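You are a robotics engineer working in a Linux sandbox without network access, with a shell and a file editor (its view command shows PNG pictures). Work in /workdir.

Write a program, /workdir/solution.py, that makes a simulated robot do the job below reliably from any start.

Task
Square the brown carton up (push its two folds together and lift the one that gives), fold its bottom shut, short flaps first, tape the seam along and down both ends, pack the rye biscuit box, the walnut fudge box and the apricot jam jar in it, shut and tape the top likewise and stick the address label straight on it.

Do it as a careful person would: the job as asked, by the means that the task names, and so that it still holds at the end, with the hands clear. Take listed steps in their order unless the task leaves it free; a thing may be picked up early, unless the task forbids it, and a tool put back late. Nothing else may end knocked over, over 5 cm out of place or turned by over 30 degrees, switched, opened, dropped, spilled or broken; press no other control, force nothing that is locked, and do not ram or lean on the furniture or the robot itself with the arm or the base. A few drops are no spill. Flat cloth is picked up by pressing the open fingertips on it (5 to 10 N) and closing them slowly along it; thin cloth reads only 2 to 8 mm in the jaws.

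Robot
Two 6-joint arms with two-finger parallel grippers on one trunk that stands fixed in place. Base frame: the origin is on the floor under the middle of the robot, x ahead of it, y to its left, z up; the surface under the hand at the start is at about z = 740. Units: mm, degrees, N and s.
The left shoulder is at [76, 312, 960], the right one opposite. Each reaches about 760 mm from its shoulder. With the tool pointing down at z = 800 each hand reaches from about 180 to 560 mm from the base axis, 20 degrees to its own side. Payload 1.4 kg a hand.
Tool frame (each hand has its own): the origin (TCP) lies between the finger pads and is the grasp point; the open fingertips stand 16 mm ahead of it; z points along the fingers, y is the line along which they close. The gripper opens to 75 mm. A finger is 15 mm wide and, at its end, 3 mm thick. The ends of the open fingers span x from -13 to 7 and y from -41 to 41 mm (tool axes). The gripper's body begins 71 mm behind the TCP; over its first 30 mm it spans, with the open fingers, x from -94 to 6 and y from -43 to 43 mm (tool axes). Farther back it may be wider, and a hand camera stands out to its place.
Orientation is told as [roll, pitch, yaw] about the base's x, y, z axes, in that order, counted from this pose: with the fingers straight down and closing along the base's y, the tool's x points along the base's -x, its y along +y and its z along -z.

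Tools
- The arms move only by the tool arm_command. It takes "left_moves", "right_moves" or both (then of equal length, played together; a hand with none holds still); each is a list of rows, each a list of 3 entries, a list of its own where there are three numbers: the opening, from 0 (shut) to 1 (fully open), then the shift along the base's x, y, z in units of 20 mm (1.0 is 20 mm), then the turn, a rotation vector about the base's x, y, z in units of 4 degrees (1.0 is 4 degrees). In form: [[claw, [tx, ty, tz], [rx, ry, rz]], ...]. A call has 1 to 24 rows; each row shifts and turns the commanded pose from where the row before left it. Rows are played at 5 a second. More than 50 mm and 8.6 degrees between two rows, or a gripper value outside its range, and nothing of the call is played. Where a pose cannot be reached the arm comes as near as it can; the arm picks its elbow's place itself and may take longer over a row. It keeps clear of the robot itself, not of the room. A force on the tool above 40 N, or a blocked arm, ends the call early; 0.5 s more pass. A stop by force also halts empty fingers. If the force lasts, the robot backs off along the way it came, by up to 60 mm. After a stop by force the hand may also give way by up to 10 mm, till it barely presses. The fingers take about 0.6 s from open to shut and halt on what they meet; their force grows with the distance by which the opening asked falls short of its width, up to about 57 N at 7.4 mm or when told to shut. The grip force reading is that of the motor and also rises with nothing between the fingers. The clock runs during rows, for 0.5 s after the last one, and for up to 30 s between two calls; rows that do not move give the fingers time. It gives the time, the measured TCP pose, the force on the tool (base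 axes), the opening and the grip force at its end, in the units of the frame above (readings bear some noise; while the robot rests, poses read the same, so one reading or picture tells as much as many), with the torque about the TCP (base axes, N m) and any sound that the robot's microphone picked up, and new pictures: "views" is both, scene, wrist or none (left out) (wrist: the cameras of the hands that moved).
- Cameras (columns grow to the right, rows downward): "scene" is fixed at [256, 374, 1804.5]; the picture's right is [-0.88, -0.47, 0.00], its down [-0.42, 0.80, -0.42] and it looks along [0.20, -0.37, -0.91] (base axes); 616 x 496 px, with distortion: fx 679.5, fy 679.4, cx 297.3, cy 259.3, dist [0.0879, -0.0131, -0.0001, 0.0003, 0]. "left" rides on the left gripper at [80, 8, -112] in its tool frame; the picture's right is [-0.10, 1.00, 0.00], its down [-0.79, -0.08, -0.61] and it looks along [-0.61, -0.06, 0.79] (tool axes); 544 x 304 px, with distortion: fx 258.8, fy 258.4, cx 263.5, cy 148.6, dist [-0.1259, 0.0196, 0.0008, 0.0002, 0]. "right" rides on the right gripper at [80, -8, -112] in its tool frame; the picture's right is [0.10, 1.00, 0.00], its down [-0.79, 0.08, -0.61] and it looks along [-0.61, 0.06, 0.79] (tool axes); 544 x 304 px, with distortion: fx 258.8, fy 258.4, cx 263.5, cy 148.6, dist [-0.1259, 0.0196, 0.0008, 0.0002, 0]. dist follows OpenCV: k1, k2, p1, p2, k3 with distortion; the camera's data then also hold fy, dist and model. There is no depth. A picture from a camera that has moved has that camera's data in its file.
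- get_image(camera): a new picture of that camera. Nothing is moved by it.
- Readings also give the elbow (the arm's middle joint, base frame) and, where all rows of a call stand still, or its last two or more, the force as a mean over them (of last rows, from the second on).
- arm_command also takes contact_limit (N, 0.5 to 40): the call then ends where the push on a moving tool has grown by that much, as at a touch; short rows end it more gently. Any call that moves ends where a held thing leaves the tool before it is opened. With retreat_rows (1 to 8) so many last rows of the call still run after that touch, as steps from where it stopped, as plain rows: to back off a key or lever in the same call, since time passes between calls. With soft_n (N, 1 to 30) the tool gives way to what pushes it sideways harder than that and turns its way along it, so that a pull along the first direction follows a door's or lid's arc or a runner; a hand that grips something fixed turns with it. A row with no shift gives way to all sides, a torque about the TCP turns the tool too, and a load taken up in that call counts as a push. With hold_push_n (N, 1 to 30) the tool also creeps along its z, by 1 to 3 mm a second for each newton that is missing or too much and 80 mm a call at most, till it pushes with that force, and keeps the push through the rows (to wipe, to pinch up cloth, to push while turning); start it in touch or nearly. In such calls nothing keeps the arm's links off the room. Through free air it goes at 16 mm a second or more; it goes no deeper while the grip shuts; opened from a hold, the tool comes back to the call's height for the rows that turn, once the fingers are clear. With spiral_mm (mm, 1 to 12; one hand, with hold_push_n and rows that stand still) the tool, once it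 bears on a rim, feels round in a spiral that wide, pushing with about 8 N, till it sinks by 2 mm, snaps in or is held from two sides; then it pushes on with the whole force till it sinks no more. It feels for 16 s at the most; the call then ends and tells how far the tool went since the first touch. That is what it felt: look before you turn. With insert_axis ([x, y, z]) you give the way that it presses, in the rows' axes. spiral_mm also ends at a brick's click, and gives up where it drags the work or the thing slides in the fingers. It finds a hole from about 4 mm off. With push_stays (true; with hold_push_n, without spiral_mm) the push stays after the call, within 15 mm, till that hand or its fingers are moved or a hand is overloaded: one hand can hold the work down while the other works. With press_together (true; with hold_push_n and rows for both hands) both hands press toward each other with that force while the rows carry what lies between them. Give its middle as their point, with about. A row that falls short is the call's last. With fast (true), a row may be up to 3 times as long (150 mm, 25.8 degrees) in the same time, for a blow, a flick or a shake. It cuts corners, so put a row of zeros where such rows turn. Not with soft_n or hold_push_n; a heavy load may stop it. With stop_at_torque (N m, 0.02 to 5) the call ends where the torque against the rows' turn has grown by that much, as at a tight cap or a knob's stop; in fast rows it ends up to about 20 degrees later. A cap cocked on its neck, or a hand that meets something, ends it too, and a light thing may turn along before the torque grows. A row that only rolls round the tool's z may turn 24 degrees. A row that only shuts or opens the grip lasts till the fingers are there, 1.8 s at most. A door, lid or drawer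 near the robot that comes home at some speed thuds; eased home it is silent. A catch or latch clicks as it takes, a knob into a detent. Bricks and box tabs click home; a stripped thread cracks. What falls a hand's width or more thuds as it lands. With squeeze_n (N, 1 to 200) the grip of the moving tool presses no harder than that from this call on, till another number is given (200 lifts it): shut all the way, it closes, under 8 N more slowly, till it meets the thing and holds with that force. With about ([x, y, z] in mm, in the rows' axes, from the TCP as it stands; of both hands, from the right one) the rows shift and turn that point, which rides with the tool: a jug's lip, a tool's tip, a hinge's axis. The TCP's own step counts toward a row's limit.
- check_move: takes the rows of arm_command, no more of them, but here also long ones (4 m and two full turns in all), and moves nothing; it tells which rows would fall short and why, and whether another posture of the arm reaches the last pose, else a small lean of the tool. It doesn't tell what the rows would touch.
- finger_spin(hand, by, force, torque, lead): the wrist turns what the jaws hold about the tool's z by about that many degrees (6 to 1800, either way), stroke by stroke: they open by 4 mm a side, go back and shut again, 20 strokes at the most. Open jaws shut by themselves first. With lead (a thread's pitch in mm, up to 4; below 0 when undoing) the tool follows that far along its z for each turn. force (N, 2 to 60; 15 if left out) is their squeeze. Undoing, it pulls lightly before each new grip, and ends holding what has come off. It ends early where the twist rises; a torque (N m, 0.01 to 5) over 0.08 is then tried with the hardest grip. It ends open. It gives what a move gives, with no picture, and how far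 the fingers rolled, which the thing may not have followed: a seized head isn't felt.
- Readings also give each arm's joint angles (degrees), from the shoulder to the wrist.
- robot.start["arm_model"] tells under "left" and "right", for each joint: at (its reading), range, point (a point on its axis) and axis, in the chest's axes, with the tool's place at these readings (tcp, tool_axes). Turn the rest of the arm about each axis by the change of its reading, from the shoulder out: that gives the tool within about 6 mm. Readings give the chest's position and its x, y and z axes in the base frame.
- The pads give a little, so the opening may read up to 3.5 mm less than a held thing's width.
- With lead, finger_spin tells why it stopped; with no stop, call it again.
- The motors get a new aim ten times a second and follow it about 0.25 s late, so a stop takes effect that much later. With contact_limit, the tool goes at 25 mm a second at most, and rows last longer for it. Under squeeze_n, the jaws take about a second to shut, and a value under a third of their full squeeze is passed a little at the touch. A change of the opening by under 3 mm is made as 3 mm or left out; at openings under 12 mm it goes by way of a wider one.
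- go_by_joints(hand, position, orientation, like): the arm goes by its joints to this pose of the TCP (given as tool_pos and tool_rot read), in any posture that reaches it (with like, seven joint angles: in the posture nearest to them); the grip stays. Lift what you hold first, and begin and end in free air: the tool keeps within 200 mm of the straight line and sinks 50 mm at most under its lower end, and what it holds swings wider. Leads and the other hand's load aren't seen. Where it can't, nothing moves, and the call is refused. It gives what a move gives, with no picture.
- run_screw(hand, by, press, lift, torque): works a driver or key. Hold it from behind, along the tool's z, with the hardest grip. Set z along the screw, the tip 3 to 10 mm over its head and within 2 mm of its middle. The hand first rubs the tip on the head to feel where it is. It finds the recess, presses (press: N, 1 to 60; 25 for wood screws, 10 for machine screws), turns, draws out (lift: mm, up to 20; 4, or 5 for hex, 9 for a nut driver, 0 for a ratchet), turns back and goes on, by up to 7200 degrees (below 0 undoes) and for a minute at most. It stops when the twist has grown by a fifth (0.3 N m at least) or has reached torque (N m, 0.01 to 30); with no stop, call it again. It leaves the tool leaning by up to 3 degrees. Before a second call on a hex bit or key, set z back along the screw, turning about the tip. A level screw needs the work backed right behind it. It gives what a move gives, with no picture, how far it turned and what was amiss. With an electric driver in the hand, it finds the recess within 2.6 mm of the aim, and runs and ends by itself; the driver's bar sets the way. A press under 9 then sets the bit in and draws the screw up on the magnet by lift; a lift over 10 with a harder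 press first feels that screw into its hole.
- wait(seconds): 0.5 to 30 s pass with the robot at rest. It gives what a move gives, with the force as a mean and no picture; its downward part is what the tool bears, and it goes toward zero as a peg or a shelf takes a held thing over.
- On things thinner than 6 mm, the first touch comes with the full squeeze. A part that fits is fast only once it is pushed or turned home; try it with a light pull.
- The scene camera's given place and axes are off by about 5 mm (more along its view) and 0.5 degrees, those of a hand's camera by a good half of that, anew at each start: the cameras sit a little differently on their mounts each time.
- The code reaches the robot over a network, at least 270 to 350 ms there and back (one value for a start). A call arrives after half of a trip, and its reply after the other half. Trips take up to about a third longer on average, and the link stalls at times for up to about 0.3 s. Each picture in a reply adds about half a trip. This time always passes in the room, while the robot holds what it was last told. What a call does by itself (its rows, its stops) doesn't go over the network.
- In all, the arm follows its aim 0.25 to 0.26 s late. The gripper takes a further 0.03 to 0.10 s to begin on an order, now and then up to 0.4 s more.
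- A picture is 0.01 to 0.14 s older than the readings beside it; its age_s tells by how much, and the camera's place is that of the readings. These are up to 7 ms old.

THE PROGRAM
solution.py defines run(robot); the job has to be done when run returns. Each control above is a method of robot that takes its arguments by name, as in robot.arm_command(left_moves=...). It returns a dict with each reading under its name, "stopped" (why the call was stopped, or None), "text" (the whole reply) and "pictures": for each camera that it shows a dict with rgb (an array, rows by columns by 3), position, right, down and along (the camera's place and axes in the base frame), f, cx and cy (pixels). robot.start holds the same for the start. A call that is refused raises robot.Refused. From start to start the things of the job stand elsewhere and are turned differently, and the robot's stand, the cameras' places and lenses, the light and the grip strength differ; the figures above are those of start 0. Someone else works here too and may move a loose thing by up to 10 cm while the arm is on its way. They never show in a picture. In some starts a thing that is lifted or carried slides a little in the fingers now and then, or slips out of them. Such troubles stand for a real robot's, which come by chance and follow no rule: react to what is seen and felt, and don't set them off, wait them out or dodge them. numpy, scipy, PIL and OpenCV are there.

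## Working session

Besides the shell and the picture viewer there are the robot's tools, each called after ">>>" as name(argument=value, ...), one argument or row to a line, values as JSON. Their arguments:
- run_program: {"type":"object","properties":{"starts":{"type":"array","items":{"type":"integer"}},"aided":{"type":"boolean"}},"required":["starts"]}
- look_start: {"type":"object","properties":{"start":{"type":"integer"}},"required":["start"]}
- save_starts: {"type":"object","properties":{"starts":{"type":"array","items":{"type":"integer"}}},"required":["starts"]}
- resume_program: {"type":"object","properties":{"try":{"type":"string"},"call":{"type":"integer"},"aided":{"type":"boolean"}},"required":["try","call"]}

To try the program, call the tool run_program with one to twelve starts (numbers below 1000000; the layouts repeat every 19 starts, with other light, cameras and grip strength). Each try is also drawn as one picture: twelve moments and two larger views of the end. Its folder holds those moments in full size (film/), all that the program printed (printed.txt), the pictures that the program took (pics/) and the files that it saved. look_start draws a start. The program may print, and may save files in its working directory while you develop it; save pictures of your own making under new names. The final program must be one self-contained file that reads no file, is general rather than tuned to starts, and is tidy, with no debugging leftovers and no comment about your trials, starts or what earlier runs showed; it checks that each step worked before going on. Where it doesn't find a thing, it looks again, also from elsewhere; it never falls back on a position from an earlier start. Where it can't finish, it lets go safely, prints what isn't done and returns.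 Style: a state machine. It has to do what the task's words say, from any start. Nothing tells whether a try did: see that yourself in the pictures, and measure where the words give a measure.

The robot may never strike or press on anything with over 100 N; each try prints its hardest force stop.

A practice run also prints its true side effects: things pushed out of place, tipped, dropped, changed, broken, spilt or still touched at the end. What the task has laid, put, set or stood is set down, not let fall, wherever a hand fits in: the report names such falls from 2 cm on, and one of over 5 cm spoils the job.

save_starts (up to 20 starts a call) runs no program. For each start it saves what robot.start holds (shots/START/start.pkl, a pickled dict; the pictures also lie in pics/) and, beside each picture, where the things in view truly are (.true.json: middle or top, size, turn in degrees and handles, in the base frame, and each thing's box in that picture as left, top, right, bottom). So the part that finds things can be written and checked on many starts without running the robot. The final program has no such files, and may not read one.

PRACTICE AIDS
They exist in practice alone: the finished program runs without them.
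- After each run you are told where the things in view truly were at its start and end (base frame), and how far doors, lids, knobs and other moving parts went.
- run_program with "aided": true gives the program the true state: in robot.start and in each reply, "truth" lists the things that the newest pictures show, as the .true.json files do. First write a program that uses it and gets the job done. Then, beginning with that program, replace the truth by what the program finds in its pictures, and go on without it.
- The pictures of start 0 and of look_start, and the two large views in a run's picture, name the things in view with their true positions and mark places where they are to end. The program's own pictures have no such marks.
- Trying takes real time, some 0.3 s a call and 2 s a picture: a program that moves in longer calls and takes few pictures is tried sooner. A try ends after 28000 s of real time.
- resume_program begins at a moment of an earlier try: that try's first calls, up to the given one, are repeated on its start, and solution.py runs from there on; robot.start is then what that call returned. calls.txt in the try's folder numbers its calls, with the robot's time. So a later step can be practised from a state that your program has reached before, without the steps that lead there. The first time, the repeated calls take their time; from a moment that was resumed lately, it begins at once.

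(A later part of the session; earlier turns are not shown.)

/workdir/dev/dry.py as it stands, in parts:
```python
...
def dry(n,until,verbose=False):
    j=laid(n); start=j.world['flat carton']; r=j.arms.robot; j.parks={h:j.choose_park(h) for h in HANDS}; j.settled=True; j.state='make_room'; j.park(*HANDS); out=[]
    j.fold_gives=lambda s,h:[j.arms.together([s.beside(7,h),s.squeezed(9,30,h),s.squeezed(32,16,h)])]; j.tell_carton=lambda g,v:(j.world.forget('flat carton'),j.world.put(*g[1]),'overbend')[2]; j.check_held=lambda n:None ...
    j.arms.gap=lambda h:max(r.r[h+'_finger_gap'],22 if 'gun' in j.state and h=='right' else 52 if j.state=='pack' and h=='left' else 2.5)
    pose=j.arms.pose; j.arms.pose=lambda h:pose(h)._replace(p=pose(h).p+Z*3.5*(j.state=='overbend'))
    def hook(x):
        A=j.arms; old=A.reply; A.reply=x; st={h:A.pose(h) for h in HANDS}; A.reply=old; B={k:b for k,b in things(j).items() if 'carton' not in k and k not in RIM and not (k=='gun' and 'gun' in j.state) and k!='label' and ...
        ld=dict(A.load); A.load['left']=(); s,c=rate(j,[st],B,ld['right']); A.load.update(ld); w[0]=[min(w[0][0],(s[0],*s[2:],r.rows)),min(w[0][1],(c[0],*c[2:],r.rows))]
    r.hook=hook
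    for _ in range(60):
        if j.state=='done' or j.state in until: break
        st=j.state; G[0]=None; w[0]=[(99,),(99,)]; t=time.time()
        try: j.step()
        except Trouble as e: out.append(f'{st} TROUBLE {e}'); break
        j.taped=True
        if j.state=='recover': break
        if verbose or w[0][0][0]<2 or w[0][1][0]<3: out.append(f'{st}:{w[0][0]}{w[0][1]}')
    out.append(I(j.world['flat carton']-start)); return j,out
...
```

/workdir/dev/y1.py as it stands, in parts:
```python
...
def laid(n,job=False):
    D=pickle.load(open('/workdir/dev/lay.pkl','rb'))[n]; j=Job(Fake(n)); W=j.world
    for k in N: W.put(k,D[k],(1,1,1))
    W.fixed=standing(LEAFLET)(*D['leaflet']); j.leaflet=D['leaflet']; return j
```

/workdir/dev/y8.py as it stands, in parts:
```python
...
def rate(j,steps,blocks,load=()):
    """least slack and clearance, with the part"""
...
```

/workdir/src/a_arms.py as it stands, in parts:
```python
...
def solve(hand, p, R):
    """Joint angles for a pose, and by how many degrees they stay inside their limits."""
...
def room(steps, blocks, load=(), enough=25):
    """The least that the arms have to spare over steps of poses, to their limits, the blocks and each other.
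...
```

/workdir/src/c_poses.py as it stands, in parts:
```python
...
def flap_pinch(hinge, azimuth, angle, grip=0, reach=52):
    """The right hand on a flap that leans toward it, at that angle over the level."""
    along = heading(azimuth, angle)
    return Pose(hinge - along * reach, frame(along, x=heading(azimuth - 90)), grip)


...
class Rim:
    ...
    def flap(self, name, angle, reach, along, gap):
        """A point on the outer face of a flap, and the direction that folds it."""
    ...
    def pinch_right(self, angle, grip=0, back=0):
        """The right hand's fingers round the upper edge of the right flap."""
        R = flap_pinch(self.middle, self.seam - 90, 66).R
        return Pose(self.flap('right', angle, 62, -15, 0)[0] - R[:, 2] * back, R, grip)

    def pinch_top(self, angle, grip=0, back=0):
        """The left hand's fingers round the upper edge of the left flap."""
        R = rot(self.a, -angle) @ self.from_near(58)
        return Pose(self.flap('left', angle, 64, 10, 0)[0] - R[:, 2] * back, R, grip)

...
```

```bash
cd /workdir; cat src/b_eyes.py
```

```text
# ---------------------------------------------------------------- the cameras

# How much a pixel looks like each stuff, from its lightness, red over blue and purple over green,
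# all as logarithms and counted from the table's.
STUFFS = {
    'card': lambda l, r, p: (ramp(r, .14, .28) * ramp(r, 1.25, 1) * ramp(p, -.42, -.26) * ramp(p, .45, .25)
                             * ramp(l, -2.4, -1.9)),
    'blue': lambda l, r, p: ramp(r, -.13, -.3) * ramp(l, -1.9, -1.5),
    'yellow': lambda l, r, p: ramp(r, .3, .55) * ramp(p, -.2, -.36),
    'gold': lambda l, r, p: ramp(r, .12, .3) * ramp(p, .1, -.05),
    'roll': lambda l, r, p: ramp(r, .45, .7) * ramp(p, .55, .3),
    'red': lambda l, r, p: ramp(r, .25, .45) * ramp(p, .25, .45),
    'dark': lambda l, r, p: ramp(l, -.35, -.6) * ramp(r, .12, 0),
    'white': lambda l, r, p: ramp(l, -.35, 0) * ramp(r, .22, .1),
}
EDGES = [(k, np.roll([0, i, j], k)) for k in range(3) for i in (1, -1) for j in (1, -1)]
FINGERTIPS = np.array([[7, 38.8, 16], [7, -38.8, 16]])
PLAN_STEP, PLAN_CORNER, PLAN_SHAPE = 4, vec(100, -760), (200, 380)


class View:
    """A picture, its camera, and the arms' readings when it was taken.

    tints collects the table's colour in that camera's pictures.
    """

    def __init__(self, camera, picture, readings, tints, load=0):
        self.camera, self.readings = camera, readings
        self.play = (.5, .02) if camera == 'scene' else vec(.8, .25) * max(1, load / 3.5 - 1)
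        self.told = Pose(vec(*picture['position']), np.column_stack([picture[k] for k in ('right', 'down', 'along')]))
        self.eye, self.R = self.told[:2]
        self.K = np.array([[picture['f'], 0, picture['cx']],
                           [0, picture.get('fy', picture['f']), picture['cy']], [0, 0, 1.]])
        self.dist = vec(*picture.get('dist', [0] * 5))
        self.rgb = np.asarray(picture['rgb'])
        self.hands, self.hidden, self.maps = readings, [], {}
        self.smooth = cv2.GaussianBlur(self.rgb.astype(np.float32), (0, 0), .8) + 6
        red, green, blue = np.moveaxis(np.log(self.smooth), -1, 0)
        colour = np.stack([np.log(self.smooth.mean(2)), red - blue, red + blue - 2 * green], -1)
        tints.append(self.table_colour(colour))
        usual = np.median(tints, 0)
        self.colour = (colour - usual - X * np.clip(tints[-1][0] - usual[0], -.25, .25)).astype(np.float32)

    def table_colour(self, colour):
        grid = np.mgrid[200:700:8, -600:600:8].reshape(2, -1).T
        uv = self.project(np.column_stack([grid, np.full(len(grid), TABLE)]))
        uv = uv[self.inside(uv)].astype(int)
        seen = colour[uv[:, 1], uv[:, 0]] if len(uv) > 300 else colour.reshape(-1, 3)
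        light = seen[seen[:, 0] > np.percentile(seen[:, 0], 90) - .6]
        if (light[:, 0] < 5.52).mean() > .1:
            light = light[light[:, 0] < 5.52]
        return np.median(light[light[:, 1] < np.percentile(light[:, 1], 12) + .2], 0)

    def inside(self, uv, border=1):
        return ((uv > border) & (uv < vec(*self.rgb.shape[1::-1]) - 1 - border)).all(-1)

    def project(self, points):
        local = (points - self.eye) @ self.R
        x, y = np.moveaxis(local[..., :2] / np.maximum(local[..., 2:], 1e-3), -1, 0)
        k1, k2, p1, p2, k3 = self.dist
        r = np.minimum(x * x + y * y, 3)
        bent = np.stack([x * k + 2 * p1 * x * y + p2 * (r + 2 * x * x),
                         y * k + 2 * p2 * x * y + p1 * (r + 2 * y * y)], -1)
        return np.where((r < 3)[..., None], bent * np.diag(self.K)[:2] + self.K[:2, 2], -1e4)

    def rays(self, uv):
        flat = cv2.undistortPointsIter(uv.reshape(-1, 1, 2), self.K, self.dist, None, None, (3, 20, 1e-7))
        rays = np.column_stack([flat.reshape(-1, 2), np.ones(len(flat))]) @ self.R.T
        return rays / norm(rays)[:, None]

    def like(self, stuff):
        if stuff not in self.maps:
            self.maps[stuff] = STUFFS[stuff](*np.moveaxis(self.colour, -1, 0)).astype(np.float32)
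        return self.maps[stuff]

    @staticmethod
    def sample(image, uv):
        uv = uv.astype(np.float32)
        return cv2.remap(image, uv[..., 0], uv[..., 1], cv2.INTER_LINEAR, borderMode=cv2.BORDER_REPLICATE)

    def share(self, stuff, points):
        """How much the picture looks like that stuff at the points, as a mean over each row of them."""
        return self.sample(self.like(stuff), self.project(points)).mean(-1)

    def uncovered(self, blocks):
        """1 where the picture shows none of the blocks."""
        mask = np.ones(self.rgb.shape[:2], np.uint8)
        signs = np.array([(i, j, k) for i in (1, -1) for j in (1, -1) for k in (1, -1)])
        for b in blocks:
            local = (b.mid + (signs * b.half) @ b.axes.T - self.eye) @ self.R
            if local[:, 2].max() > 15:
                uv = local[:, :2] / np.maximum(local[:, 2:], 15) * np.diag(self.K)[:2] + self.K[:2, 2]
                cv2.fillConvexPoly(mask, cv2.convexHull(uv.astype(np.int32)), 0)
        return mask.astype(np.float32)

    def plan(self, image, height, covers=()):
        """The image as seen from straight above at that height, and where it is valid."""
        grid = np.moveaxis(np.indices(PLAN_SHAPE), 0, -1) * PLAN_STEP + PLAN_CORNER
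        uv = self.project(np.dstack([grid, np.full(PLAN_SHAPE, height)]))
        valid = self.inside(uv) * self.sample(self.uncovered(self.hidden + list(covers)), uv)
        return self.sample(image, uv), valid.astype(np.float32)

    def cast(self, rays, blocks):
        """The first block that each ray meets (-1 for none), how far off it is and its normal there."""
        mid, axes, half = stacked(blocks)
        origin = np.einsum('bi,bij->bj', self.eye - mid, axes)
        way = (rays @ axes.transpose(1, 0, 2).reshape(3, -1)).reshape(len(rays), -1, 3)
        way = np.where(np.abs(way) < 1e-9, 1e-9, way)
        near, far = -origin / way - half / np.abs(way), -origin / way + half / np.abs(way)
        depth = near.max(2)
        depth = np.where((depth < far.min(2)) & (depth > 0), depth, 1e9)
        first, each = depth.argmin(1), np.arange(len(rays))
        normal = axes[first, :, near[each, first].argmax(1)]
        return np.where(depth[each, first] < 1e9, first, -1), depth[each, first], normal

    def outline(self, blocks):
        """Samples on the edges that show: their block, place on it, outward normal and the stuff behind."""
        samples = []
        for i, b in enumerate(blocks):
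            scale = self.K[0, 0] / max(norm(b.mid - self.eye), 60)
            for k, middle in EDGES if b.stuff in STUFFS else ():
                count = min(int(2 * b.half[k] * scale / 7 + .5), 24)
                samples += [(i, k, *(middle + np.eye(3)[k] * ((2 * j + 1) / count - 1))) for j in range(count)]
        samples = np.array(samples).reshape(-1, 5)
        owner, along, place = samples[:, 0].astype(int), samples[:, 1].astype(int), samples[:, 2:]
        points = points_on(blocks, owner, place)
        uv, depth = self.project(points), norm(points - self.eye)
        tangent = self.project(points + stacked(blocks)[1][owner, :, along]) - uv
        keep = self.inside(uv, 3) & (norm(tangent) * depth / self.K[0, 0] > .3)
        owner, place, uv, depth, tangent = (a[keep] for a in (owner, place, uv, depth, tangent))
        if not len(owner):
            return owner, place, uv, owner
        normal = tangent[:, ::-1] * (1, -1) / norm(tangent)[:, None]
        everything = blocks + self.hidden
        (a, depth_a, face_a), (b, depth_b, face_b) = (
            self.cast(self.rays(uv + s * .25 * normal), everything) for s in (-1, 1))
        flip = depth_b < depth_a
        normal[flip] *= -1
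        a, b = np.where(flip, b, a), np.where(flip, a, b)
        stuffs = np.array([each.stuff for each in everything] + [''])
        mine = ((a == owner) | (b == owner)) & (np.abs(np.minimum(depth_a, depth_b) - depth) < 4)
        shows = (np.abs(depth_a - depth_b) > 3) | (np.abs((face_a * face_b).sum(1)) < .8) | (stuffs[a] != stuffs[b])
        keep = mine & shows & (stuffs[a] == stuffs[owner])
        return owner[keep], place[keep], normal[keep], stuffs[b][keep]

    def evidence(self, uv, normal, inner, outer, reach):
        """For each sample and half pixel along its normal: how much an edge of its kind shows there."""
        steps = np.arange(-reach - 3, reach + 3.1, .5)[None, :, None]
        tangent = normal[:, ::-1] * (1, -1)
        lines = [uv[:, None] + steps * normal[:, None] + k * tangent[:, None] for k in (-2, 0, 2)]

        def read(image):
            return sum(self.sample(image, line) for line in lines) / 3

        rgb = read(self.smooth)
        change = rgb[:, 8:-4] - rgb[:, 4:-8]
        red, green, blue = np.moveaxis(2 * change / (rgb[:, 8:-4] + rgb[:, 4:-8]), -1, 0)
        slope = np.sqrt((red + green + blue) ** 2 / 9 + 1.5 * (red - blue) ** 2 + .7 * (red + blue - 2 * green) ** 2)
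        steep = norm(change)
        peak = ramp(steep / (cv2.dilate(steep, np.ones((1, 7), np.uint8)) + 1e-6), .75, 1)
        edge = peak * slope ** 2 / (slope ** 2 + .11 ** 2)
        for stuff in set(inner):
            like = read(self.like(stuff))
            within, beyond = np.maximum(like[:, 1:-11], like[:, 3:-9]), like[:, 12:]
            fits = np.where((outer == stuff)[:, None], .6 * np.maximum(beyond, .4), 1 - .8 * beyond)
            edge = np.where((inner == stuff)[:, None], edge * within * fits, edge)
        return edge * self.inside(lines[1][:, 6:-6], 2)


def points_on(blocks, owner, place):
    mid, axes, half = stacked(blocks)
    return mid[owner] + np.einsum('nij,nj->ni', axes[owner], place * half[owner])


def fit_edges(view, model, mean, cov, random):
    """Fits the edges of model(x) to the picture, from many starts and from coarse to fine.

    Gives x, its covariance, and for each edge sample its block and whether it was found.
    """
    root, size = np.linalg.cholesky(cov), len(mean)
    best = np.zeros(size)
    for stage in range(3):
        x = mean + root @ best
        blocks = model(x)
        owner, place, normal, outer = view.outline(blocks)
        if not len(owner):
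            return mean, cov, owner, owner > 0
        uv = view.project(points_on(blocks, owner, place))
        nudged = [view.project(points_on(model(x + .01 * column), owner, place)) for column in root.T]
        slopes = np.clip(np.column_stack([((near - uv) * normal).sum(1) * 100 for near in nudged]), -99, 99)
        spread = np.percentile(norm(slopes), 80)
        reach = int(np.clip(spread * .6 / stage, 5, 14) if stage else np.clip(2.5 * spread, 6, 60))
        edge = view.evidence(uv, normal, np.array([b.stuff for b in blocks])[owner], outer, reach)
        steps, each = np.arange(-reach, reach + .1, .5), np.arange(len(owner))
        tries = best + np.vstack([np.zeros(size), random.normal(size=(40, size)) * (.2 / stage if stage else 1)])

        def under(table, shifts):
            column = np.clip(np.rint((shifts + reach) * 2).astype(int), 0, len(steps) - 1)
            return table[each, column] * (np.abs(shifts) <= reach)

        for blur in [s for s in (9, 6, 4, 4, 2.5, 2.5, 1.6, 1.6, 1, 1, 1) if s <= reach / 2.5]:
            mass, moment = (gaussian_filter1d(e, 2 * blur, mode='constant') * blur * 2.1 for e in (edge, edge * steps))
            shifts = (tries - best) @ slopes.T
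            near = under(mass, shifts)
            weight = near / (near + .3) / (2.5 * max(blur / 2, 1)) ** 2
            information = (slopes.T * weight[:, None]) @ slopes + np.eye(size)
            pull = (weight * (under(moment / (mass + 1e-6), shifts) - shifts)) @ slopes - tries
            tries = tries + np.linalg.solve(information, pull[..., None])[..., 0]
        near = under(mass, (tries - best) @ slopes.T)
        winner = np.argmax(np.log(np.minimum(near, 1) + .3).sum(1) / 3 - (tries ** 2).sum(1) / 2)
        best = tries[winner]
    return mean + root @ best, root @ np.linalg.inv(information[winner]) @ root.T, owner, near[winner] > .3


def looking(hand, eye, target, roll):
    """The tool pose that puts the hand's camera at eye and shows the target just past the fingertips."""
    side = SIDE[hand]
    camera = frame(vec(-.43, -.04 * side, .93), x=vec(-.1 * side, 1, 0))
    along = unit(target - eye)
    R = rot(along, roll) @ frame(along, x=np.cross(along, Z + .01 * X)) @ camera.T
    return Pose(eye - R @ vec(80, 8 * side, -112), R)


# ---------------------------------------------------------------- what is in the room

LONG, WIDE, FLAP = 101., 77., 75.  # from the carton's middle to its hinges; the flaps' length
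RIM = {'bottom': 922., 'top': 848.}  # height of the long hinges with that end up
GOODS = {'rye biscuit box': (115, 55, 40), 'walnut fudge box': (105, 52, 36), 'apricot jam jar': (54, 54, 50)}
RYE, FUDGE, JAR = GOODS
COLOURS = {RYE: 'blue', FUDGE: 'yellow', JAR: 'yellow'}
ROLLER = vec(141.5, -50.5, 0)  # from the middle of the gun
HANDLE = vec(-175, 33.5, -5)  # where the hand holds the gun, from the roller
GUN = drum((38, 8, 2), 54, 49, 'roll') + [block((-83, -17, 0), (138, 21, 28), 'red')]
LABEL = vec(0, -30, 75)  # from the foot of the feeder
LEAFLET = [block((0, 76, 128), (450, 40, 305), 'white', rot(X, -27)), block((0, 115, 30), (430, 160, 60), 'white')]


def standing(blocks):
    return lambda x, y, yaw: moved(blocks, vec(x, y, TABLE), rot(Z, yaw))


def carton(skew, upper, lower):
    """Walls and flaps about the carton's middle, in the axes: near end, left side, up.

    The flaps come in the order near, far, left, right; None leaves them out.
    """
    across = vec(sin(skew), cos(skew), 0)
    blocks = []
    walls = ((X * LONG, across * WIDE, 4), (-X * LONG, across * WIDE, 4),
             (across * WIDE, X * LONG, 0), (-across * WIDE, X * LONG, 0))
    for i, (mid, half, lower_by) in enumerate(walls):
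        out = np.cross(unit(half), Z)
        out *= np.sign(out @ mid)
        height = 53 - lower_by
        blocks.append(sheet(mid - half - Z * height, 2 * half, Z * 2 * height))
        for up, angles in ((Z, upper), (-Z, lower)):
            if angles is not None:
                along = half - unit(half) * 2
                blocks.append(sheet(mid - along + up * height, 2 * along,
                                    FLAP * (up * cos(angles[i]) - out * sin(angles[i]))))
    return blocks


def flat_carton():
    blocks = []
    for mid, height, tilt, length, width in ((0, 1.8, 0, 202, 106), (175, 4.3, 2, 152, 98),
                                             (-24.5, 8, 2, 152, 98), (149, 10.8, 0, 202, 106)):
        for size in ((length, width, 3.5), (length - 6, width + 2 * FLAP + 1.5, 3.5)):
            blocks.append(block((mid, 0, height), size, 'card', rot(Y, -tilt)))
    return blocks


def seam_axes(seam):
    return np.column_stack([heading(seam), heading(seam - 90), Z])


def lying_carton(x, y, yaw, angle, flap):
    axes = np.column_stack([heading(yaw + 180), Z, heading(yaw - 90)])
    middle = vec(x, y, TABLE + 1) + axes @ vec(-cos(angle), sin(angle), 0) * WIDE
    return moved(carton(angle - 90, (0, 0, flap, 0), (0, 0, 0, 0)), middle, axes)


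def upright_carton(end):
    legs = (0, 0, 0, 0) if end == 'bottom' else None
    return lambda x, y, seam, skew, *flaps: moved(
        carton(skew, flaps, legs), vec(x, y, RIM[end] - 53), seam_axes(seam))


MODELS = {
    'flat carton': standing(flat_carton()),
    'lying carton': lying_carton,
    'bottom': upright_carton('bottom'),
    'top': upright_carton('top'),
    RYE: standing([block((0, 0, 19.7), (113.5, 53.5, 39.4), 'blue')]),
    FUDGE: standing([block((0, 0, 17.7), (103.5, 50.5, 35.4), 'yellow')]),
    JAR: standing(drum((0, 0, 44.5), 25.5, 10, 'gold') + drum((0, 0, 19), 24.5, 38, 'other')),
    'feeder': standing([block((0, 4, 37), (119, 109, 74), 'dark'), block(LABEL, (70, 105, .4), 'white')]),
    'label': lambda x, y, z, azimuth, dip: [block(vec(x, y, z) - heading(azimuth, dip) * 52.5, (70, .4, 105), 'white',
                                                  frame(heading(azimuth, dip), x=heading(azimuth - 90)))],
    'gun': standing(moved(GUN, Z * 29, np.eye(3))),
}
# For the search from above: the least score, the turns to try, and patches
# (stuff, height, middle, size, weight of the rim round it).
PATTERNS = {
    'flat carton': (.5, range(-140, -39, 5), [('card', 10, (75, 0), (350, 256), 1)]),
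    'leaflet': (.52, range(-126, -53, 3), [('card', 42, (102, 21), (88, 58), 1), ('card', 46, (-98, 24), (84, 58), 1),
                                           ('card', 130, (-45, 66), (80, 56), .5)]),
    'feeder': (.38, range(-140, -39, 10), [('dark', 65, (0, 4), (120, 110), .5), ('white', 75, (0, -20), (64, 80), 1)]),
    'gun': (.38, range(-60, 91, 6), [('roll', 45, (38, 8), (96, 96), .5), ('red', 56, (38, 8), (52, 52), .5),
                                     ('red', 35, (-83, -17), (139, 24), .5)]),
    RYE: (.36, range(-180, 0, 10), [('blue', 30, (30, 0), (58, 60), .3), ('blue', 30, (-30, 0), (58, 60), .3),
                                    ('white', 40, (0, 0), (90, 36), .3)]),
    FUDGE: (.3, range(-180, 0, 10), [('yellow', 28, (27, 0), (54, 57), .3), ('yellow', 28, (-27, 0), (54, 57), .3),
                                     ('white', 36, (0, 0), (82, 34), .3)]),
    JAR: (.45, [0], [('gold', 48, (0, 0), (46, 46), 1.5), ('yellow', 48, (0, 0), (42, 42), 1.5)]),
}



def search(view, name, covers=()):
    """The places at which the picture looks most like that thing, best first."""
    least, yaws, patches = PATTERNS[name]
    plans = [view.plan(view.like(stuff), TABLE + height, covers) for stuff, height, *_ in patches]
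    half = int(max(norm(np.abs(mid) + vec(*size) / 2) for *_, mid, size, _ in patches) / PLAN_STEP) + 8
    grid = np.moveaxis(np.mgrid[-half:half + 1, -half:half + 1], 0, -1) * PLAN_STEP
    scores = []
    for yaw in yaws:
        score = 1
        for (like, valid), (*_, mid, size, rim_weight) in zip(plans, patches):
            out = (np.abs(grid @ rot(Z, yaw)[:2, :2] - mid) - vec(*size) / 2).max(-1)
            within, rim = out < 0, (out > 5) & (out < 20)
            kernel = within / within.sum() - rim_weight * rim / rim.sum()
            match = cv2.filter2D(like * valid, -1, kernel.astype(np.float32), borderType=cv2.BORDER_CONSTANT)
            score = score * np.maximum(match, 0) ** (1 / len(patches))
        scores.append(score)
    best, which = np.max(scores, 0), np.argmax(scores, 0)
    places = []
    for _ in range(3):
        i, j = np.unravel_index(best.argmax(), best.shape)
        if best[i, j] > least:
            places.append(vec(*(PLAN_CORNER + vec(i, j) * PLAN_STEP), yaws[which[i, j]]))
        cv2.circle(best, (int(j), int(i)), 14, 0, -1)
    return places


def search_outline(view, model, state, covers):
    """The state, shifted and turned to where the model's outline covers the most card."""
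    height = np.mean([b.mid[2] for b in model(*state)])
    like, valid = view.plan(view.like('card'), height, covers)
    here = np.rint((state[:2] - PLAN_CORNER) / PLAN_STEP).astype(int)
    best = (0, state)
    for by in range(-32, 33, 8):
        turned = state + by * np.eye(len(state))[2]
        within = 1 - view.plan(view.uncovered(model(*turned)), height)[0]
        within = cv2.getRectSubPix(within, (161, 161), (float(here[1]), float(here[0])))
        kernel = within - .5 * cv2.dilate(within, np.ones((11, 11)))
        match = cv2.filter2D((2 * like - 1) * valid, -1, kernel, borderType=cv2.BORDER_CONSTANT)
        match = cv2.getRectSubPix(match, (65, 65), (float(here[1]), float(here[0]))) * (1 - abs(by) / 800)
        if match.max() > best[0]:
            turned[:2] += (vec(*np.unravel_index(match.argmax(), match.shape)) - 32) * PLAN_STEP
            best = (match.max(), turned)
    return best[1]


class World:
    """One Gaussian belief about the errors of the cameras and joints and about where the things are."""

    def __init__(self, arms):
        self.arms = arms
        self.random = np.random.default_rng(0)
        self.mean, self.cov, self.slots = np.zeros(0), np.zeros((0, 0)), {}
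        self.things, self.fixed = [], []
        self.tints = {camera: [] for camera in ('scene', *HANDS)}
        self.put('scene', np.zeros(6), (5, 5, 8, .5, .5, .5))
        for hand in HANDS:
            self.put(hand, (0, .6, -.7, 1.2, 0, 0), (1, .35, .5, 1, 1.6, 3.5))
            self.put(hand + ' camera', np.zeros(6), (2.5, 2.5, 4, .3, .3, .3))

    def __getitem__(self, name):
        return self.mean[self.slots[name]]

    def spread(self, name):
        return np.sqrt(np.diag(self.cov)[self.slots[name]])

    def put(self, name, value, spread):
        if name not in self.slots:
            self.slots[name] = np.arange(len(value)) + len(self.mean)
            self.mean, self.cov = np.pad(self.mean, (0, len(value))), np.pad(self.cov, (0, len(value)))
        slot = self.slots[name]
        self.mean[slot] = value
        self.cov[slot, :] = self.cov[:, slot] = 0
        self.cov[slot, slot] = np.square(spread)
        if name in MODELS and name not in self.things:
            self.things.append(name)

    def loosen(self, name, spread):
        slot = self.slots[name]
        self.cov[slot, slot] += np.square(spread)

    def belief(self):
        return self.mean.copy(), self.cov.copy()

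    def believe(self, belief):
        size = len(belief[0])
        self.mean[:size], self.cov[:size, :size] = belief
        self.cov[:size, size:] = self.cov[size:, :size] = 0

    def forget(self, *names):
        self.things = [name for name in self.things if name not in names]

    @contextmanager
    def without(self, *names):
        things = self.things
        self.forget(*names)
        yield
        self.things = things

    def blocks(self, *but):
        return self.fixed + [b for name in self.things if name not in but for b in MODELS[name](*self[name])]

    def shoot(self, camera):
        picture = self.arms.robot.get_image(camera=camera)['pictures'][camera]
        load = norm(self.arms.force(camera)) if camera in HANDS else 0
        return View(camera, picture, {hand: self.arms.reading(hand) for hand in HANDS}, self.tints[camera], load)

    def aim(self, view):
        """Sets the view's camera right; gives how its shift and turn depend on the belief."""
        camera, slopes = view.camera, np.zeros((6, len(self.mean)))
        view.hands = {hand: offset_pose(hand, reading, self[hand])._replace(grip=reading.grip)
                      for hand, reading in view.readings.items()}
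        view.hidden = [b for hand in HANDS if hand != camera for b in arm_blocks(hand, view.hands[hand], 14)]
        view.eye, view.R = view.told[:2]
        mount = camera
        if camera in HANDS:
            mount, read, true = camera + ' camera', view.readings[camera], view.hands[camera]
            change = true.R @ read.R.T
            view.eye, view.R = true.p + change @ (view.eye - read.p), change @ view.R
            view.hidden += arm_blocks(camera, true, 6)[:11]
            points, axes = (part[0] for part in chain(camera, solve(camera, true.p, true.R)[0])[2:])
            slopes[:, self.slots[camera]] = np.vstack([np.radians(np.cross(axes, view.eye - points)).T, axes.T])
        slopes[:, self.slots[mount]] = np.kron(np.eye(2), view.R)
        view.eye, view.R = view.eye + view.R @ self[mount][:3], view.R @ turn(self[mount][3:])
        return slopes

    def update(self, slopes, cov, change, cov_after):
        gain = self.cov @ slopes.T @ np.linalg.inv(cov)
        self.mean = self.mean + gain @ change
        self.cov = self.cov - gain @ (cov - cov_after) @ gain.T

    def observe(self, view, names, trial=False):
        """Refines the belief by the things' edges; gives for each how many were found, and of how many."""
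        slopes = np.vstack([self.aim(view)] + [np.eye(len(self.mean))[self.slots[name]] for name in names])
        view.hidden += self.blocks(*names)
        mean = np.concatenate([np.zeros(6)] + [self[name] for name in names])
        cov = slopes @ self.cov @ slopes.T + np.diag(np.r_[np.repeat(view.play, 3) ** 2, np.full(len(mean) - 6, 1e-6)])
        cuts = np.cumsum([6] + [len(self.slots[name]) for name in names])

        def parts(x):
            return [MODELS[name](*x[a:b]) for name, a, b in zip(names, cuts, cuts[1:])]

        def seen(x):
            back = turn(-x[3:6])
            return moved(sum(parts(x), []), view.eye - back @ (view.eye + x[:3]), back)

        x, cov_after, owner, found = fit_edges(view, seen, mean, cov, self.random)
        if not trial:
            self.update(slopes, cov, x - mean, cov_after)
            view.eye, view.R = view.eye + x[:3], turn(x[3:6]) @ view.R
        whose = np.repeat(np.arange(len(names)), [len(part) for part in parts(x)])[owner]
        return {name: (int(found[whose == i].sum()), int((whose == i).sum())) for i, name in enumerate(names)}

    def count_edges(self, name, views):
        return np.sum([self.observe(view, [name], trial=True)[name] for view in views], 0)

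    def locate(self, view, name, spread=(10, 10, 6)):
        """Looks for a thing where it was and wherever it seems to be; tells whether it was found."""
        self.aim(view)
        known = name in self.things
        before = self.belief()
        places = [self[name]] if known else []
        if name in PATTERNS:
            places += search(view, name, self.blocks(name))
        else:
            places.append(search_outline(view, MODELS[name], self[name], self.blocks(name)))
        best = (4, None)
        for place in places:
            self.put(name, place, spread)
            found, count = self.observe(view, [name], trial=True)[name]
            if found > .3 * count and found > best[0] * 1.1:
                best = (found, place)
        if best[1] is not None:
            self.put(name, best[1], spread)
            self.observe(view, [name])
        elif known:
            self.believe(before)
        else:
            self.forget(name)
        return best[1] is not None

    def touch_table(self, hand):
        """Refines the belief by the fact that the hand's lowest fingertip is on the table."""
        reading = self.arms.reading(hand)
        q = solve(hand, reading.p, reading.R)[0] + self[hand]
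        p, R, points, axes = (part[0] for part in chain(hand, q))
        tip = p + R @ tip_corner(R, -Z, reading.grip)
        slopes = np.zeros((1, len(self.mean)))
        slopes[0, self.slots[hand]] = np.radians(np.cross(axes, tip - points)[:, 2])
        miss = TABLE - tip[2] - .07 * self.arms.force(hand)[2]
        if abs(miss) < 5:
            self.update(slopes, slopes @ self.cov @ slopes.T + .2, vec(miss), np.zeros((1, 1)))

    def measure_fingertips(self, hand, views):
        """Finds how the camera sits on the hand from where the open fingertips show."""
        view, slot = views[0], self.slots[hand + ' camera']
        lightest = np.max([v.colour[..., 0] for v in views], 0)
        for tip in FINGERTIPS:
            slopes = self.aim(view)
            slopes[:, self.slots[hand]] = 0
            point = view.hands[hand].p + view.hands[hand].R @ tip
            uv = view.project(point)
            u, v = np.rint(uv).astype(int) - 16
            window = np.exp(lightest[v:v + 32, u:u + 32])
            low, high = np.percentile(window, (3, 70))
            dark = window < (low + high) / 2
            rows = np.nonzero(dark.sum(1) >= 2)[0]
            if high < 1.6 * low or not 0 < rows[0] < 28:
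                continue
            shown = vec(u + np.nonzero(dark[rows[0] + 1])[0].mean(), v + rows[0])
            motions = np.vstack([-np.eye(3), -np.radians(np.cross(np.eye(3), point - view.eye))])
            slopes = (view.project(point + motions) - uv).T @ slopes
            cov = slopes @ self.cov @ slopes.T + .7 * np.eye(2)
            self.update(slopes, cov, shown - uv, np.zeros((2, 2)))

    def settle(self):
        """Hands the joints' offsets to the arms, and takes the cameras as known from now on."""
        for name in ['scene', *HANDS, *(hand + ' camera' for hand in HANDS)]:
            self.put(name, self[name], 1e-3)
        self.arms.offsets = {hand: self[hand] for hand in HANDS}
```

```bash
cd /workdir/dev; cat harness.py; cat dr.sh; cat y8.py; cat vw.py
```

```text
"""development only: runs src/* with truth logging, a watchdog and saved states"""
import sys,os,signal,pickle,time,types,json,traceback,glob,numpy as np
np.set_printoptions(precision=1,suppress=True,linewidth=220)
FILES=('a_arms.py','b_eyes.py','c_poses.py','d_job.py')
def load(folder=None):
    m=types.ModuleType('prog'); sys.modules['prog']=m
    src=''.join(open('/workdir/src/'+f).read() for f in FILES); f=os.path.abspath('prog.py') if folder else '/workdir/v/prog.py'; open(f,'w').write(src)
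    exec(compile(src,f,'exec'),m.__dict__); return m
def I(v): return '('+','.join('-' if np.isnan(x) else str(int(round(x))) for x in v)+')'
class Spy:
    def __init__(s,r): s.r=r; s.start=r.start; s.Refused=r.Refused; s.n=0; s.T={}; s.fresh=set(); s.last=r.start; s.log=[]; s.take(r.start)
    def take(s,x):
        if 'left_tool_pos' in x: s.last=x
        if x.get('truth'):
            for t in x['truth']: s.T[t['name'].replace('brown carton ','')]=t
            s.fresh={t['name'].replace('brown carton ','') for t in x['truth']}
        return x
    def __getattr__(s,k):
        f=getattr(s.r,k)
        def g(**kw):
            if s.n>3000: raise SystemExit
            x=f(**kw); s.n+=1
            odd=[l for l in x['text'].split('\n') if l and not l.startswith(('time_s','left_','right_','chest','stops so far')) and 'joints allow' not in l and not l.startswith('heard: rip') and 'as much as was asked' not in l]
            if k!='get_image' and odd and odd!=['heard: snap']: print(f'   [{s.n}]',[l[:90] for l in odd])
            return s.take(x)
        return g
def watchdog(t):
    def boom(*a): traceback.print_stack(a[1]); print('WATCHDOG'); sys.stdout.flush(); os._exit(1)
    try: signal.signal(signal.SIGVTALRM,boom); signal.setitimer(signal.ITIMER_VIRTUAL,t)
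    except Exception as e: print('no watchdog',e)
NAMES={'flat carton':'brown carton','gun':'red tape gun','feeder':'label feeder'}
def true_state(P,T,fresh,name):
    """what the world's state of that name should be"""
    nan=np.nan; now=lambda k:T[k]['now'] if k in fresh else nan
    if name in P.RIM:
        F=[f'{x} {name} flap' for x in (('left','right','back','front') if name=='bottom' else ('right','left','back','front'))]
        ang=[T[k]['now'] for k in ('left wall','right wall') if k in fresh]+[180-T[k]['now'] for k in ('back wall',) if k in fresh]
        if 'brown carton' not in fresh: return np.full(8,nan)
        c=T['brown carton']; sk=(ang[0]-90 if ang else 0)*(1 if name=='bottom' else -1); seam=(c['yaw']+180)%360 if name=='bottom' else c['yaw']%360
        m=np.array(c['centre'])+P.seam_axes(seam)@[P.sin(sk),P.cos(sk),0]*76
        return np.array([*m[:2],seam,sk if ang else nan,*map(now,F)])
    if name=='label':
        if 'address label' not in fresh: return np.full(5,nan)
        L=T['address label']; az=L['yaw']+90; return np.r_[L['centre']+P.heading(az,L['tilt'])*52.5,az,L['tilt']]
    k='brown carton' if 'carton' in name else NAMES.get(name,name)
    if k not in T: return np.full(5 if name=='lying carton' else 3,nan)
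    o=[*T[k]['centre'][:2],T[k]['yaw']]
    return np.array(o+[now('right wall'),now('back bottom flap')] if name=='lying carton' else o)
def key(x): return '%.1f_%.0f_%.0f'%(x['time_s'],x['left_tool_pos'][0],x['right_tool_pos'][1])
class Dev:
    """a job with the truth printed beside what it believes"""
    def __init__(s,robot,resume=None,cpu=1500,spy=(),loud=False):
        s.loud=loud
        watchdog(cpu); s.P=P=load('.'); s.r=r=Spy(robot); s.t0=time.time(); s.views=[]
        if robot.start['time_s']>0:
            num=lambda f:np.array([float(v) for v in f.split('_')[-3:]]); me=num(key(robot.start))
            hits=[f for f in sorted(glob.glob('/workdir/runs/*/state_*_*_*.pkl')) if (np.abs(num(f[:-4])-me)<(1.2,2.1,2.1)).all()]
            if not hits:
                for f in sorted(glob.glob('/workdir/runs/110*/state_*.pkl')):
                    if key(pickle.load(open(f,'rb'))['job'].arms.reply)==key(robot.start): hits=[f]; break
            hits.sort(key=lambda f:(f.split('/')[-2],os.path.getmtime(f)))
            d=pickle.load(open(hits[-1],'rb')); s.j=j=d['job']; r.n=d['n']; r.T=d['T']; j.arms.robot=r
            new=P.Job(types.SimpleNamespace(start=dict(robot.start,pictures={'scene':s.pack(j.scene)[1]})))
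            if 'todo' not in vars(j): j.todo=list(P.TASKS)[(0 if 'bottom' not in j.world.slots else 1 if j.end=='bottom' else 2+len(j.packed)):]
            for old,fresh in ((j,new),(j.arms,new.arms),(j.world,new.world)):
                for k,v in vars(fresh).items(): vars(old).setdefault(k,v)
        else: s.j=j=P.Job(r)
        look,shoot,observe=P.Job.look,P.World.shoot,P.World.observe; s.seen=[]
        def looked(j,name,spread,views,*a,**k):
            s.seen=[]; before=j.world[name]; ok=look(j,name,spread,views,*a,**k); t=true_state(P,r.T,s.fresh,name); e=j.world[name]-t
            if len(t)==3: e[2]=P.wrap(e[2],180)*(name!=P.JAR)
            line=f' [{r.n}] look {name[:7]} {"%.2f"%ok if ok else "NO"} true{I(t)} err{I(e)} '+' '.join(s.seen[:6]); log.write(line+'\n')
            if not ok or s.loud or np.nanmax(np.r_[0,np.abs(e[:2])])>20: print(line)
            s.fresh=set(); s.views.append((r.n,name,spread,before,j.world[name],t,[s.pack(v) for v in views])); return ok
        s.shots=[]
        def shot(w,c): v=shoot(w,c); s.fresh|=r.fresh; s.shots=s.shots[-5:]+[v]; return v
        def observed(w,v,names,trial=False,**k):
            o=observe(w,v,names,trial,**k)
            if not trial: s.seen.append(v.camera[0]+'%d/%d'%o[names[0]])
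            return o
        play=P.Arms.play; log=open('log.txt','w')
        def played(a,tracks,**k):
            try: return play(a,tracks,**k)
            finally:
                M,o=(j.rim().axes,j.rim().middle) if j.end in j.world.things else (np.eye(3),0)
                log.write(f'{r.n} {j.state[:9]} t{a.reply["time_s"]:.0f}'+''.join(f' |{h[0]} {I((a.pose(h).p-o)@M)} e{I((a.pose(h).p-a.goal(h).p)@M)} F{I(a.force(h)@M)} g{a.gap(h):.0f}' for h in tracks)+' '+' '.join(l[7:] for l in a.reply['text'].split('\n') if l.startswith('heard')).replace('rip, ','')+(s.peek() if j.state in spy else '')+'\n'); log.flush()
        P.Arms.play=played
        lar=P.Job.look_at_roller
        def rolled(j): s.seen=[]; w=j.world; b=(w.mean.copy(),w.cov.copy(),dict(w.slots),list(w.things),w.fixed,j.end,tuple(j.arms.pose('right'))); o=lar(j); pickle.dump((b,[s.pack(v) for v in s.shots[-2:]],s.peek()),open(f'roller_{r.n}.pkl','wb')); log.write(f' [{r.n}] slip {I(o)} {s.peek()}\n'); return o
        P.Job.look_at_roller=rolled
        share=P.View.share
        def shared(v,stuff,pts):
            o=share(v,stuff,pts)
            if len(o)<20: log.write(f' [{r.n}] share {stuff} {np.round(o*100,1)}\n'); s.views.append((r.n,'share',stuff,pts,(v.eye,v.R),None,[s.pack(v)]))
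            return o
        P.View.share=shared
        s.fresh=set(); P.Job.look,P.World.shoot,P.World.observe=looked,shot,observed
    @staticmethod
    def pack(v): return (v.camera,dict(position=v.told.p,right=v.told.R[:,0],down=v.told.R[:,1],along=v.told.R[:,2],f=v.K[0,0],fy=v.K[1,1],cx=v.K[0,2],cy=v.K[1,2],dist=v.dist,rgb=v.rgb),{h:tuple(x) for h,x in v.readings.items()})
    def peek(s):
        j,P,r=s.j,s.P,s.r; r.get_image(camera='scene'); o=' ##'; T=r.T; A=j.arms
        if j.end not in j.world.things: return ''
        t=true_state(P,T,r.fresh,j.end); k=j.rim()
        if not np.isnan(t[0]): s.rim=P.Rim(j.end,*t[:3]); o+=' box'+I(np.r_[(s.rim.middle-k.middle)@k.axes[:,:2],t[2]-k.seam,t[3:]])
        k=getattr(s,'rim',k)
        if j.state=='turn_over' and 'inside' in r.fresh: c=np.array(T['brown carton']['centre']); u=(T['inside']['top']-c)@k.axes; o=f' ## swing {P.atan2(u[0],-u[2]):.0f} side {u[1]:.0f} at{I((c-k.middle*(1,1,0))@k.axes)}'
        if j.state in('pack','pick_goods'): o=' ##'+''.join(f' {n[0]}'+I(np.r_[(T[n]['centre']-k.middle*(1,1,0)-(0,0,740))@k.axes,P.wrap(T[n]['yaw']-k.seam,180)]) for n in P.GOODS if n in r.fresh)
        if 'label' in j.state and 'address label' in r.fresh: L=T['address label']; o+=' label'+I(np.r_[(L['centre']-k.middle)@k.axes,P.wrap(L['yaw']+90-k.seam,180),L['tilt'],np.array(L['foot_top_z'])-848])
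        elif A.load['right'] and 'red tape gun' in r.fresh:
            g=T['red tape gun']; h=A.pose('right'); g0=P.gun_grip(np.zeros(3),np.eye(3)); Rg=h.R@g0.R.T; mine=h.p-Rg@g0.p; c=np.array(g['centre'])
            Rg=P.turn(np.degrees(np.cross(P.unit(Rg@[-94,-17,0]),P.unit(g['handles'][0]-c))))@Rg; ro=c+Rg@P.ROLLER
            o+=' roller'+I((ro-k.middle)@k.axes)+' off'+I((ro-mine)@Rg)+' ax'+I(np.degrees(P.held_gun(h)[1][:,2]@k.axes)[::2])
        return o
    def keep(s):
        a=s.j.arms; reply=a.reply; a.robot=None; a.reply={k:v for k,v in reply.items() if k not in('pictures','truth')}
        try: pickle.dump(dict(job=s.j,n=s.r.n,T=s.r.T),open(f'state_{s.r.n}_{key(s.r.last)}.pkl','wb'))
        finally: a.robot=s.r; a.reply=reply
    def tell(s,tag='',name=None):
        """the true state from a new scene picture"""
        j=s.j; P=s.P; r=s.r; r.get_image(camera='scene'); name=name or [k for k in j.world.things if k in P.RIM or 'carton' in k][0]
        o=f' [{r.n}] {tag} true{I(true_state(P,r.T,r.fresh,name))}'
        if name in P.RIM:
            k=j.rim(); o+=''.join(f' {h[0]}{I((j.arms.pose(h).p-k.middle)@k.axes)}F{I(j.arms.force(h)@k.axes)}' for h in P.HANDS)
        print(o)
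    def run(s,until=(),most=60,troubles=6):
        j=s.j; P=s.P; s.troubles=0
        try:
            for _ in range(most):
                if j.state=='done' or j.state in until or (j.state,j.end) in until: break
                st=j.state; j.step(); s.keep()
                if j.state=='recover':
                    print('  TROUBLE',s.r.n,s.peek()); s.troubles+=1
                    if s.troubles>troubles: break
                if st=='tape': print('  taped',j.taped)
                if st=='survey': print(' survey',*[k[:2]+I(j.world[k]-true_state(P,s.r.T,(),k))[:-1].rsplit(',',1)[0]+')' for k in j.world.things])
                print(f'{s.r.n} {j.state};',end=' ')
        except P.Trouble as e: print('TROUBLE',j.state,repr(e)[:200],traceback.extract_tb(e.__traceback__)[-3:][0].line[:70]); s.tell()
        finally: print('todo',j.todo,f'{time.time()-s.t0:.0f}s cpu {time.process_time():.0f}'); pickle.dump(s.views,open('views.pkl','wb'))
f(){ sed 's/fold_[a-z]*:([^)]*)([-0-9]*, .l., .fing., .arm., [0-9]*)//g; s/put_gun_down:([^)]*)([^)]*table[^)]*)//g; s/tape:([^)]*)([^)]*body., .body[^)]*)//g' | tr -d "'" | sed 's/, /,/g; s/  */ /g' | cut -c1-700; }
timeout 560 python dry.py "$1" $3 > /tmp/d1.txt 2>&1 &
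timeout 560 python dry.py "$2" $3 > /tmp/d2.txt 2>&1; wait; cat /tmp/d1.txt /tmp/d2.txt | f
from y1 import *
PART=['tip']*2+['fing']*14+['body']*9+['neck']*3+['stalk']*3+['cam']
def rate(j,steps,blocks,load=()):
    """least slack and clearance, with the part"""
    A=j.arms; A.load['right']=load; worst=[(99,)]*2
    for i,st in enumerate(steps):
        for h,p in st.items():
            q,s=solve(h,p.p,p.R); o=st.get(OTHER[h],Pose(vec(250,-560*SIDE[h],955),DOWN,1))
            m,r=balls(h,q,p.grip,A.load[h]); m2,r2=balls(OTHER[h],solve(OTHER[h],o.p,o.R)[0],o.grip,A.load[OTHER[h]])
            c={'arm':(norm(m[0][:,None]-m2[0])-r2).min(1)-r,'body':distances(m[0],BODY)-r,'table':np.where(np.arange(len(r))<6,99,m[0][:,2]-740-r)}
            for k,b in blocks.items(): c[k]=distances(m[0],b)-r
            names=PART+['gun']*len(A.load[h])+['wrist']*3+['fore']*7+['upper']*7
            worst[0]=min(worst[0],(round(s),i,h[0],int(np.minimum(q-LIMITS[:,0],LIMITS[:,1]-q).argmin())+1))
            for k,v in c.items(): worst[1]=min(worst[1],(round(v.min()),i,h[0],names[v.argmin()],k[:6]))
    A.load['right']=(); return worst
def things(j,*but): return {**{k:MODELS[k](*j.world[k]) for k in j.world.things if k not in but},'leaflet':j.world.fixed}
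if __name__=='__main__':
  for n in range(19):
    j=laid(n); W=j.world; x,y,yaw=W['flat carton']; B=things(j,'flat carton'); s=Sleeve(x,y,yaw); S=np.clip(y+100-40,0,150)
    st=[s.squeezed(a,f) for a,f in ((2,0),(2,12),(10,12),(22,6),(45,3))]+[{'left':s.left(S-100,6),'right':s.astride(90,S)},{'right':s.astride(135,S,8)}]
    H=s.origin+s.v*(15-53)+s.u*(S+13)+Z*153
    print(n,W['flat carton'],rate(j,st,B),'|',rate(j,[{'right':flap_pinch(H,yaw+90,45,1)},{'right':flap_pinch(H-Z*35-s.v*16,yaw+90,45,1)},{'right':flap_pinch(H-Z*12-s.v*39,yaw+90,45,1)}],B),H)
from y1 import *
import glob
def entries(run):
    """looks of a run with the job as it was at the start of that state"""
    f=f'/workdir/runs/{run}/'; S=sorted((int(os.path.basename(p).split('_')[1]),os.path.getmtime(p),p) for p in glob.glob(f+'state_*.pkl'))
    for e in pickle.load(open(f+'views.pkl','rb')):
        c=[p for n,_,p in S if n<e[0]] or [S[0][2]]
        yield e,c[-1]
def job(p): return pickle.load(open(p,'rb'))['job']
TI={}
def mk(e,run=None): return [View(c,p,{h:Pose(*x) for h,x in r.items()},TI.setdefault((run,c),[])) for c,p,r in e[-1]]
if __name__=='__main__':
    ims=[]
    for a in sys.argv[1:]:
        run,ns=a.split(':'); ns=[int(x) for x in ns.split(',')]; done=set()
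        for e,p in entries(run):
            if e[0] in ns and e[0] not in done:
                done.add(e[0]); W=job(p).world
                for v in mk(e,run):
                    if e[1]=='share': W.aim(v); im=v.rgb.copy(); uv=v.project(e[3].reshape(-1,3))
                    else:
                        W.put(e[1],e[4],1); W.aim(v); B=MODELS[e[1]](*e[4]); v.hidden+=[b for b in W.blocks(e[1],*(CARTONS if e[1] in CARTONS else ()))]; own,pl,n,outer=v.outline(B); uv=v.project(points_on(B,own,pl)) if len(own) else []
                        im=v.rgb.copy()
                        if v.camera=='scene': ims.append(cv2.copyMakeBorder(draw(W,v,[e[1]],w=110,size=304),0,0,120,120,0)); continue
                    for q in uv: cv2.circle(im,tuple(int(x) for x in np.rint(q)),1,(0,255,0),-1)
                    ims.append(im)
    save(ims,2 if len(ims)<5 else 3)
```

```bash
cd /workdir/dev; sed -i "s/j.lies_inside=lambda n:True;/j.lies_inside=lambda n:True; j.shows_paper=lambda *a:True;/; s/if j.state!='pack' or/if j.state!='pick_goods' or/; s/52 if j.state=='pack' and/52 if j.state in ('pack','pick_goods') and/" dry.py
cat > t1.py <<'E'
from y8 import *
j=laid(4)
for dip in (66,58,50,42):
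  for roll in (0,15):
    out=[]
    for pl in ((410,5,144),(430,25,150),(445,-10,144),(410,40,156),(460,40,156),(460,15,150)):
        rim=Rim('bottom',*pl,0)
        def pr(angle,grip=0,back=0):
            R=rot(rim.d,roll)@flap_pinch(rim.middle,rim.seam-90,dip).R
            return Pose(rim.flap('right',angle,62,-15,0)[0]-R[:,2]*back,R,grip)
        st=[{'left':rim.pinch_top(0),'right':p} for p in (pr(0,.7,55),pr(-4,.7),pr(-22),pr(-10,.6,65))]
        out.append(int(room(st,[])))
    print(dip,roll,out)
E
timeout 100 python t1.py; bash dr.sh "[7]" "[2]"
```

```text
66 0 [25, 11, 15, 1, -7, 2]
66 15 [17, 2, 6, -7, -15, -5]
58 0 [25, 9, 14, 0, -9, 1]
58 15 [20, 4, 9, -5, -13, -3]
50 0 [25, 9, 14, 0, -9, 1]
50 15 [25, 8, 13, -2, -10, 0]
42 0 [25, 10, 15, 0, -7, 2]
42 15 [25, 15, 19, 3, -4, 7]
7 0 [435. 15. 148.5] 3333 w(305,212,-80)0 r(400,240,-90)0 stop:(1,l,4,3285)(42,l,upper,body,3280) (0,0,0) r(400,300,-90) w(275,242,-105)
2 0 [435. 15. 148.5] 3296 stop:(1,l,4,3246)(42,l,upper,body,3241) (0,0,0)
```

```bash
cd /workdir/dev; cat > t1.py <<'E'
from y8 import *
j=laid(4)
rim=Rim('bottom',460,40,156,0)
for p in (rim.pinch_right(0,.7,55),rim.pinch_right(-4,.7),rim.pinch_right(-22)): print(solve('right',p.p,p.R))
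print(rate(j,[{'left':rim.pinch_top(0),'right':rim.pinch_right(-22)}],{}))
for dip in (66,58,50):
  for roll in (0,-15,-30):
    out=[]
    for pl in ((410,5,144),(430,25,150),(445,-10,144),(410,40,156),(460,40,156),(460,15,150)):
        rim=Rim('bottom',*pl,0)
        def pr(angle,grip=0,back=0):
            R=rot(rim.d,roll)@flap_pinch(rim.middle,rim.seam-90,dip).R
            return Pose(rim.flap('right',angle,62,-15,0)[0]-R[:,2]*back,R,grip)
        st=[{'left':rim.pinch_top(0),'right':p} for p in (pr(0,.7,55),pr(-4,.7),pr(-22),pr(-10,.6,65))]
        out.append(int(room(st,[])))
    print(dip,roll,out)
for dip in (66,58,50):
  for along in (15,45):
    out=[]
    for pl in ((410,5,144),(430,25,150),(445,-10,144),(410,40,156),(460,40,156),(460,15,150)):
        rim=Rim('bottom',*pl,0)
        def pr(angle,grip=0,back=0):
            R=flap_pinch(rim.middle,rim.seam-90,dip).R
            return Pose(rim.flap('right',angle,62,along,0)[0]-R[:,2]*back,R,grip)
        st=[{'left':rim.pinch_top(0),'right':p} for p in (pr(0,.7,55),pr(-4,.7),pr(-22),pr(-10,.6,65))]
        out.append(int(room(st,[])))
    print(dip,'along',along,out)
E
timeout 100 python t1.py
```

```text
(array([  33.1,   15.4,   79.1,   65.1,   77.2, -120.6]), np.float64(-2.5805516042118484))
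(array([  34.6,   18. ,   87.1,   54. ,   77.8, -119.2]), np.float64(-1.1641850048678748))
(array([  33. ,   14.6,   92.6,   52.4,   77.2, -120.7]), np.float64(-2.6507565401764595))
[(-3, 0, 'r', 6), (42, 0, 'l', 'upper', 'body')]
66 0 [25, 11, 15, 1, -7, 2]
66 -15 [25, 12, 17, 3, -6, 4]
66 -30 [25, 8, 13, 0, -12, -1]
58 0 [25, 9, 14, 0, -9, 1]
58 -15 [25, 8, 13, 0, -9, 0]
58 -30 [18, 0, 5, -8, -18, -8]
50 0 [25, 9, 14, 0, -9, 1]
50 -15 [21, 5, 10, -3, -12, -2]
50 -30 [9, -7, -2, -14, -23, -14]
66 along 15 [25, 20, 25, 11, 0, 11]
66 along 45 [25, 25, 25, 21, 9, 21]
58 along 15 [25, 19, 24, 9, 0, 10]
58 along 45 [25, 25, 25, 20, 7, 20]
50 along 15 [25, 19, 24, 9, -1, 10]
50 along 45 [25, 25, 25, 19, 7, 20]
```

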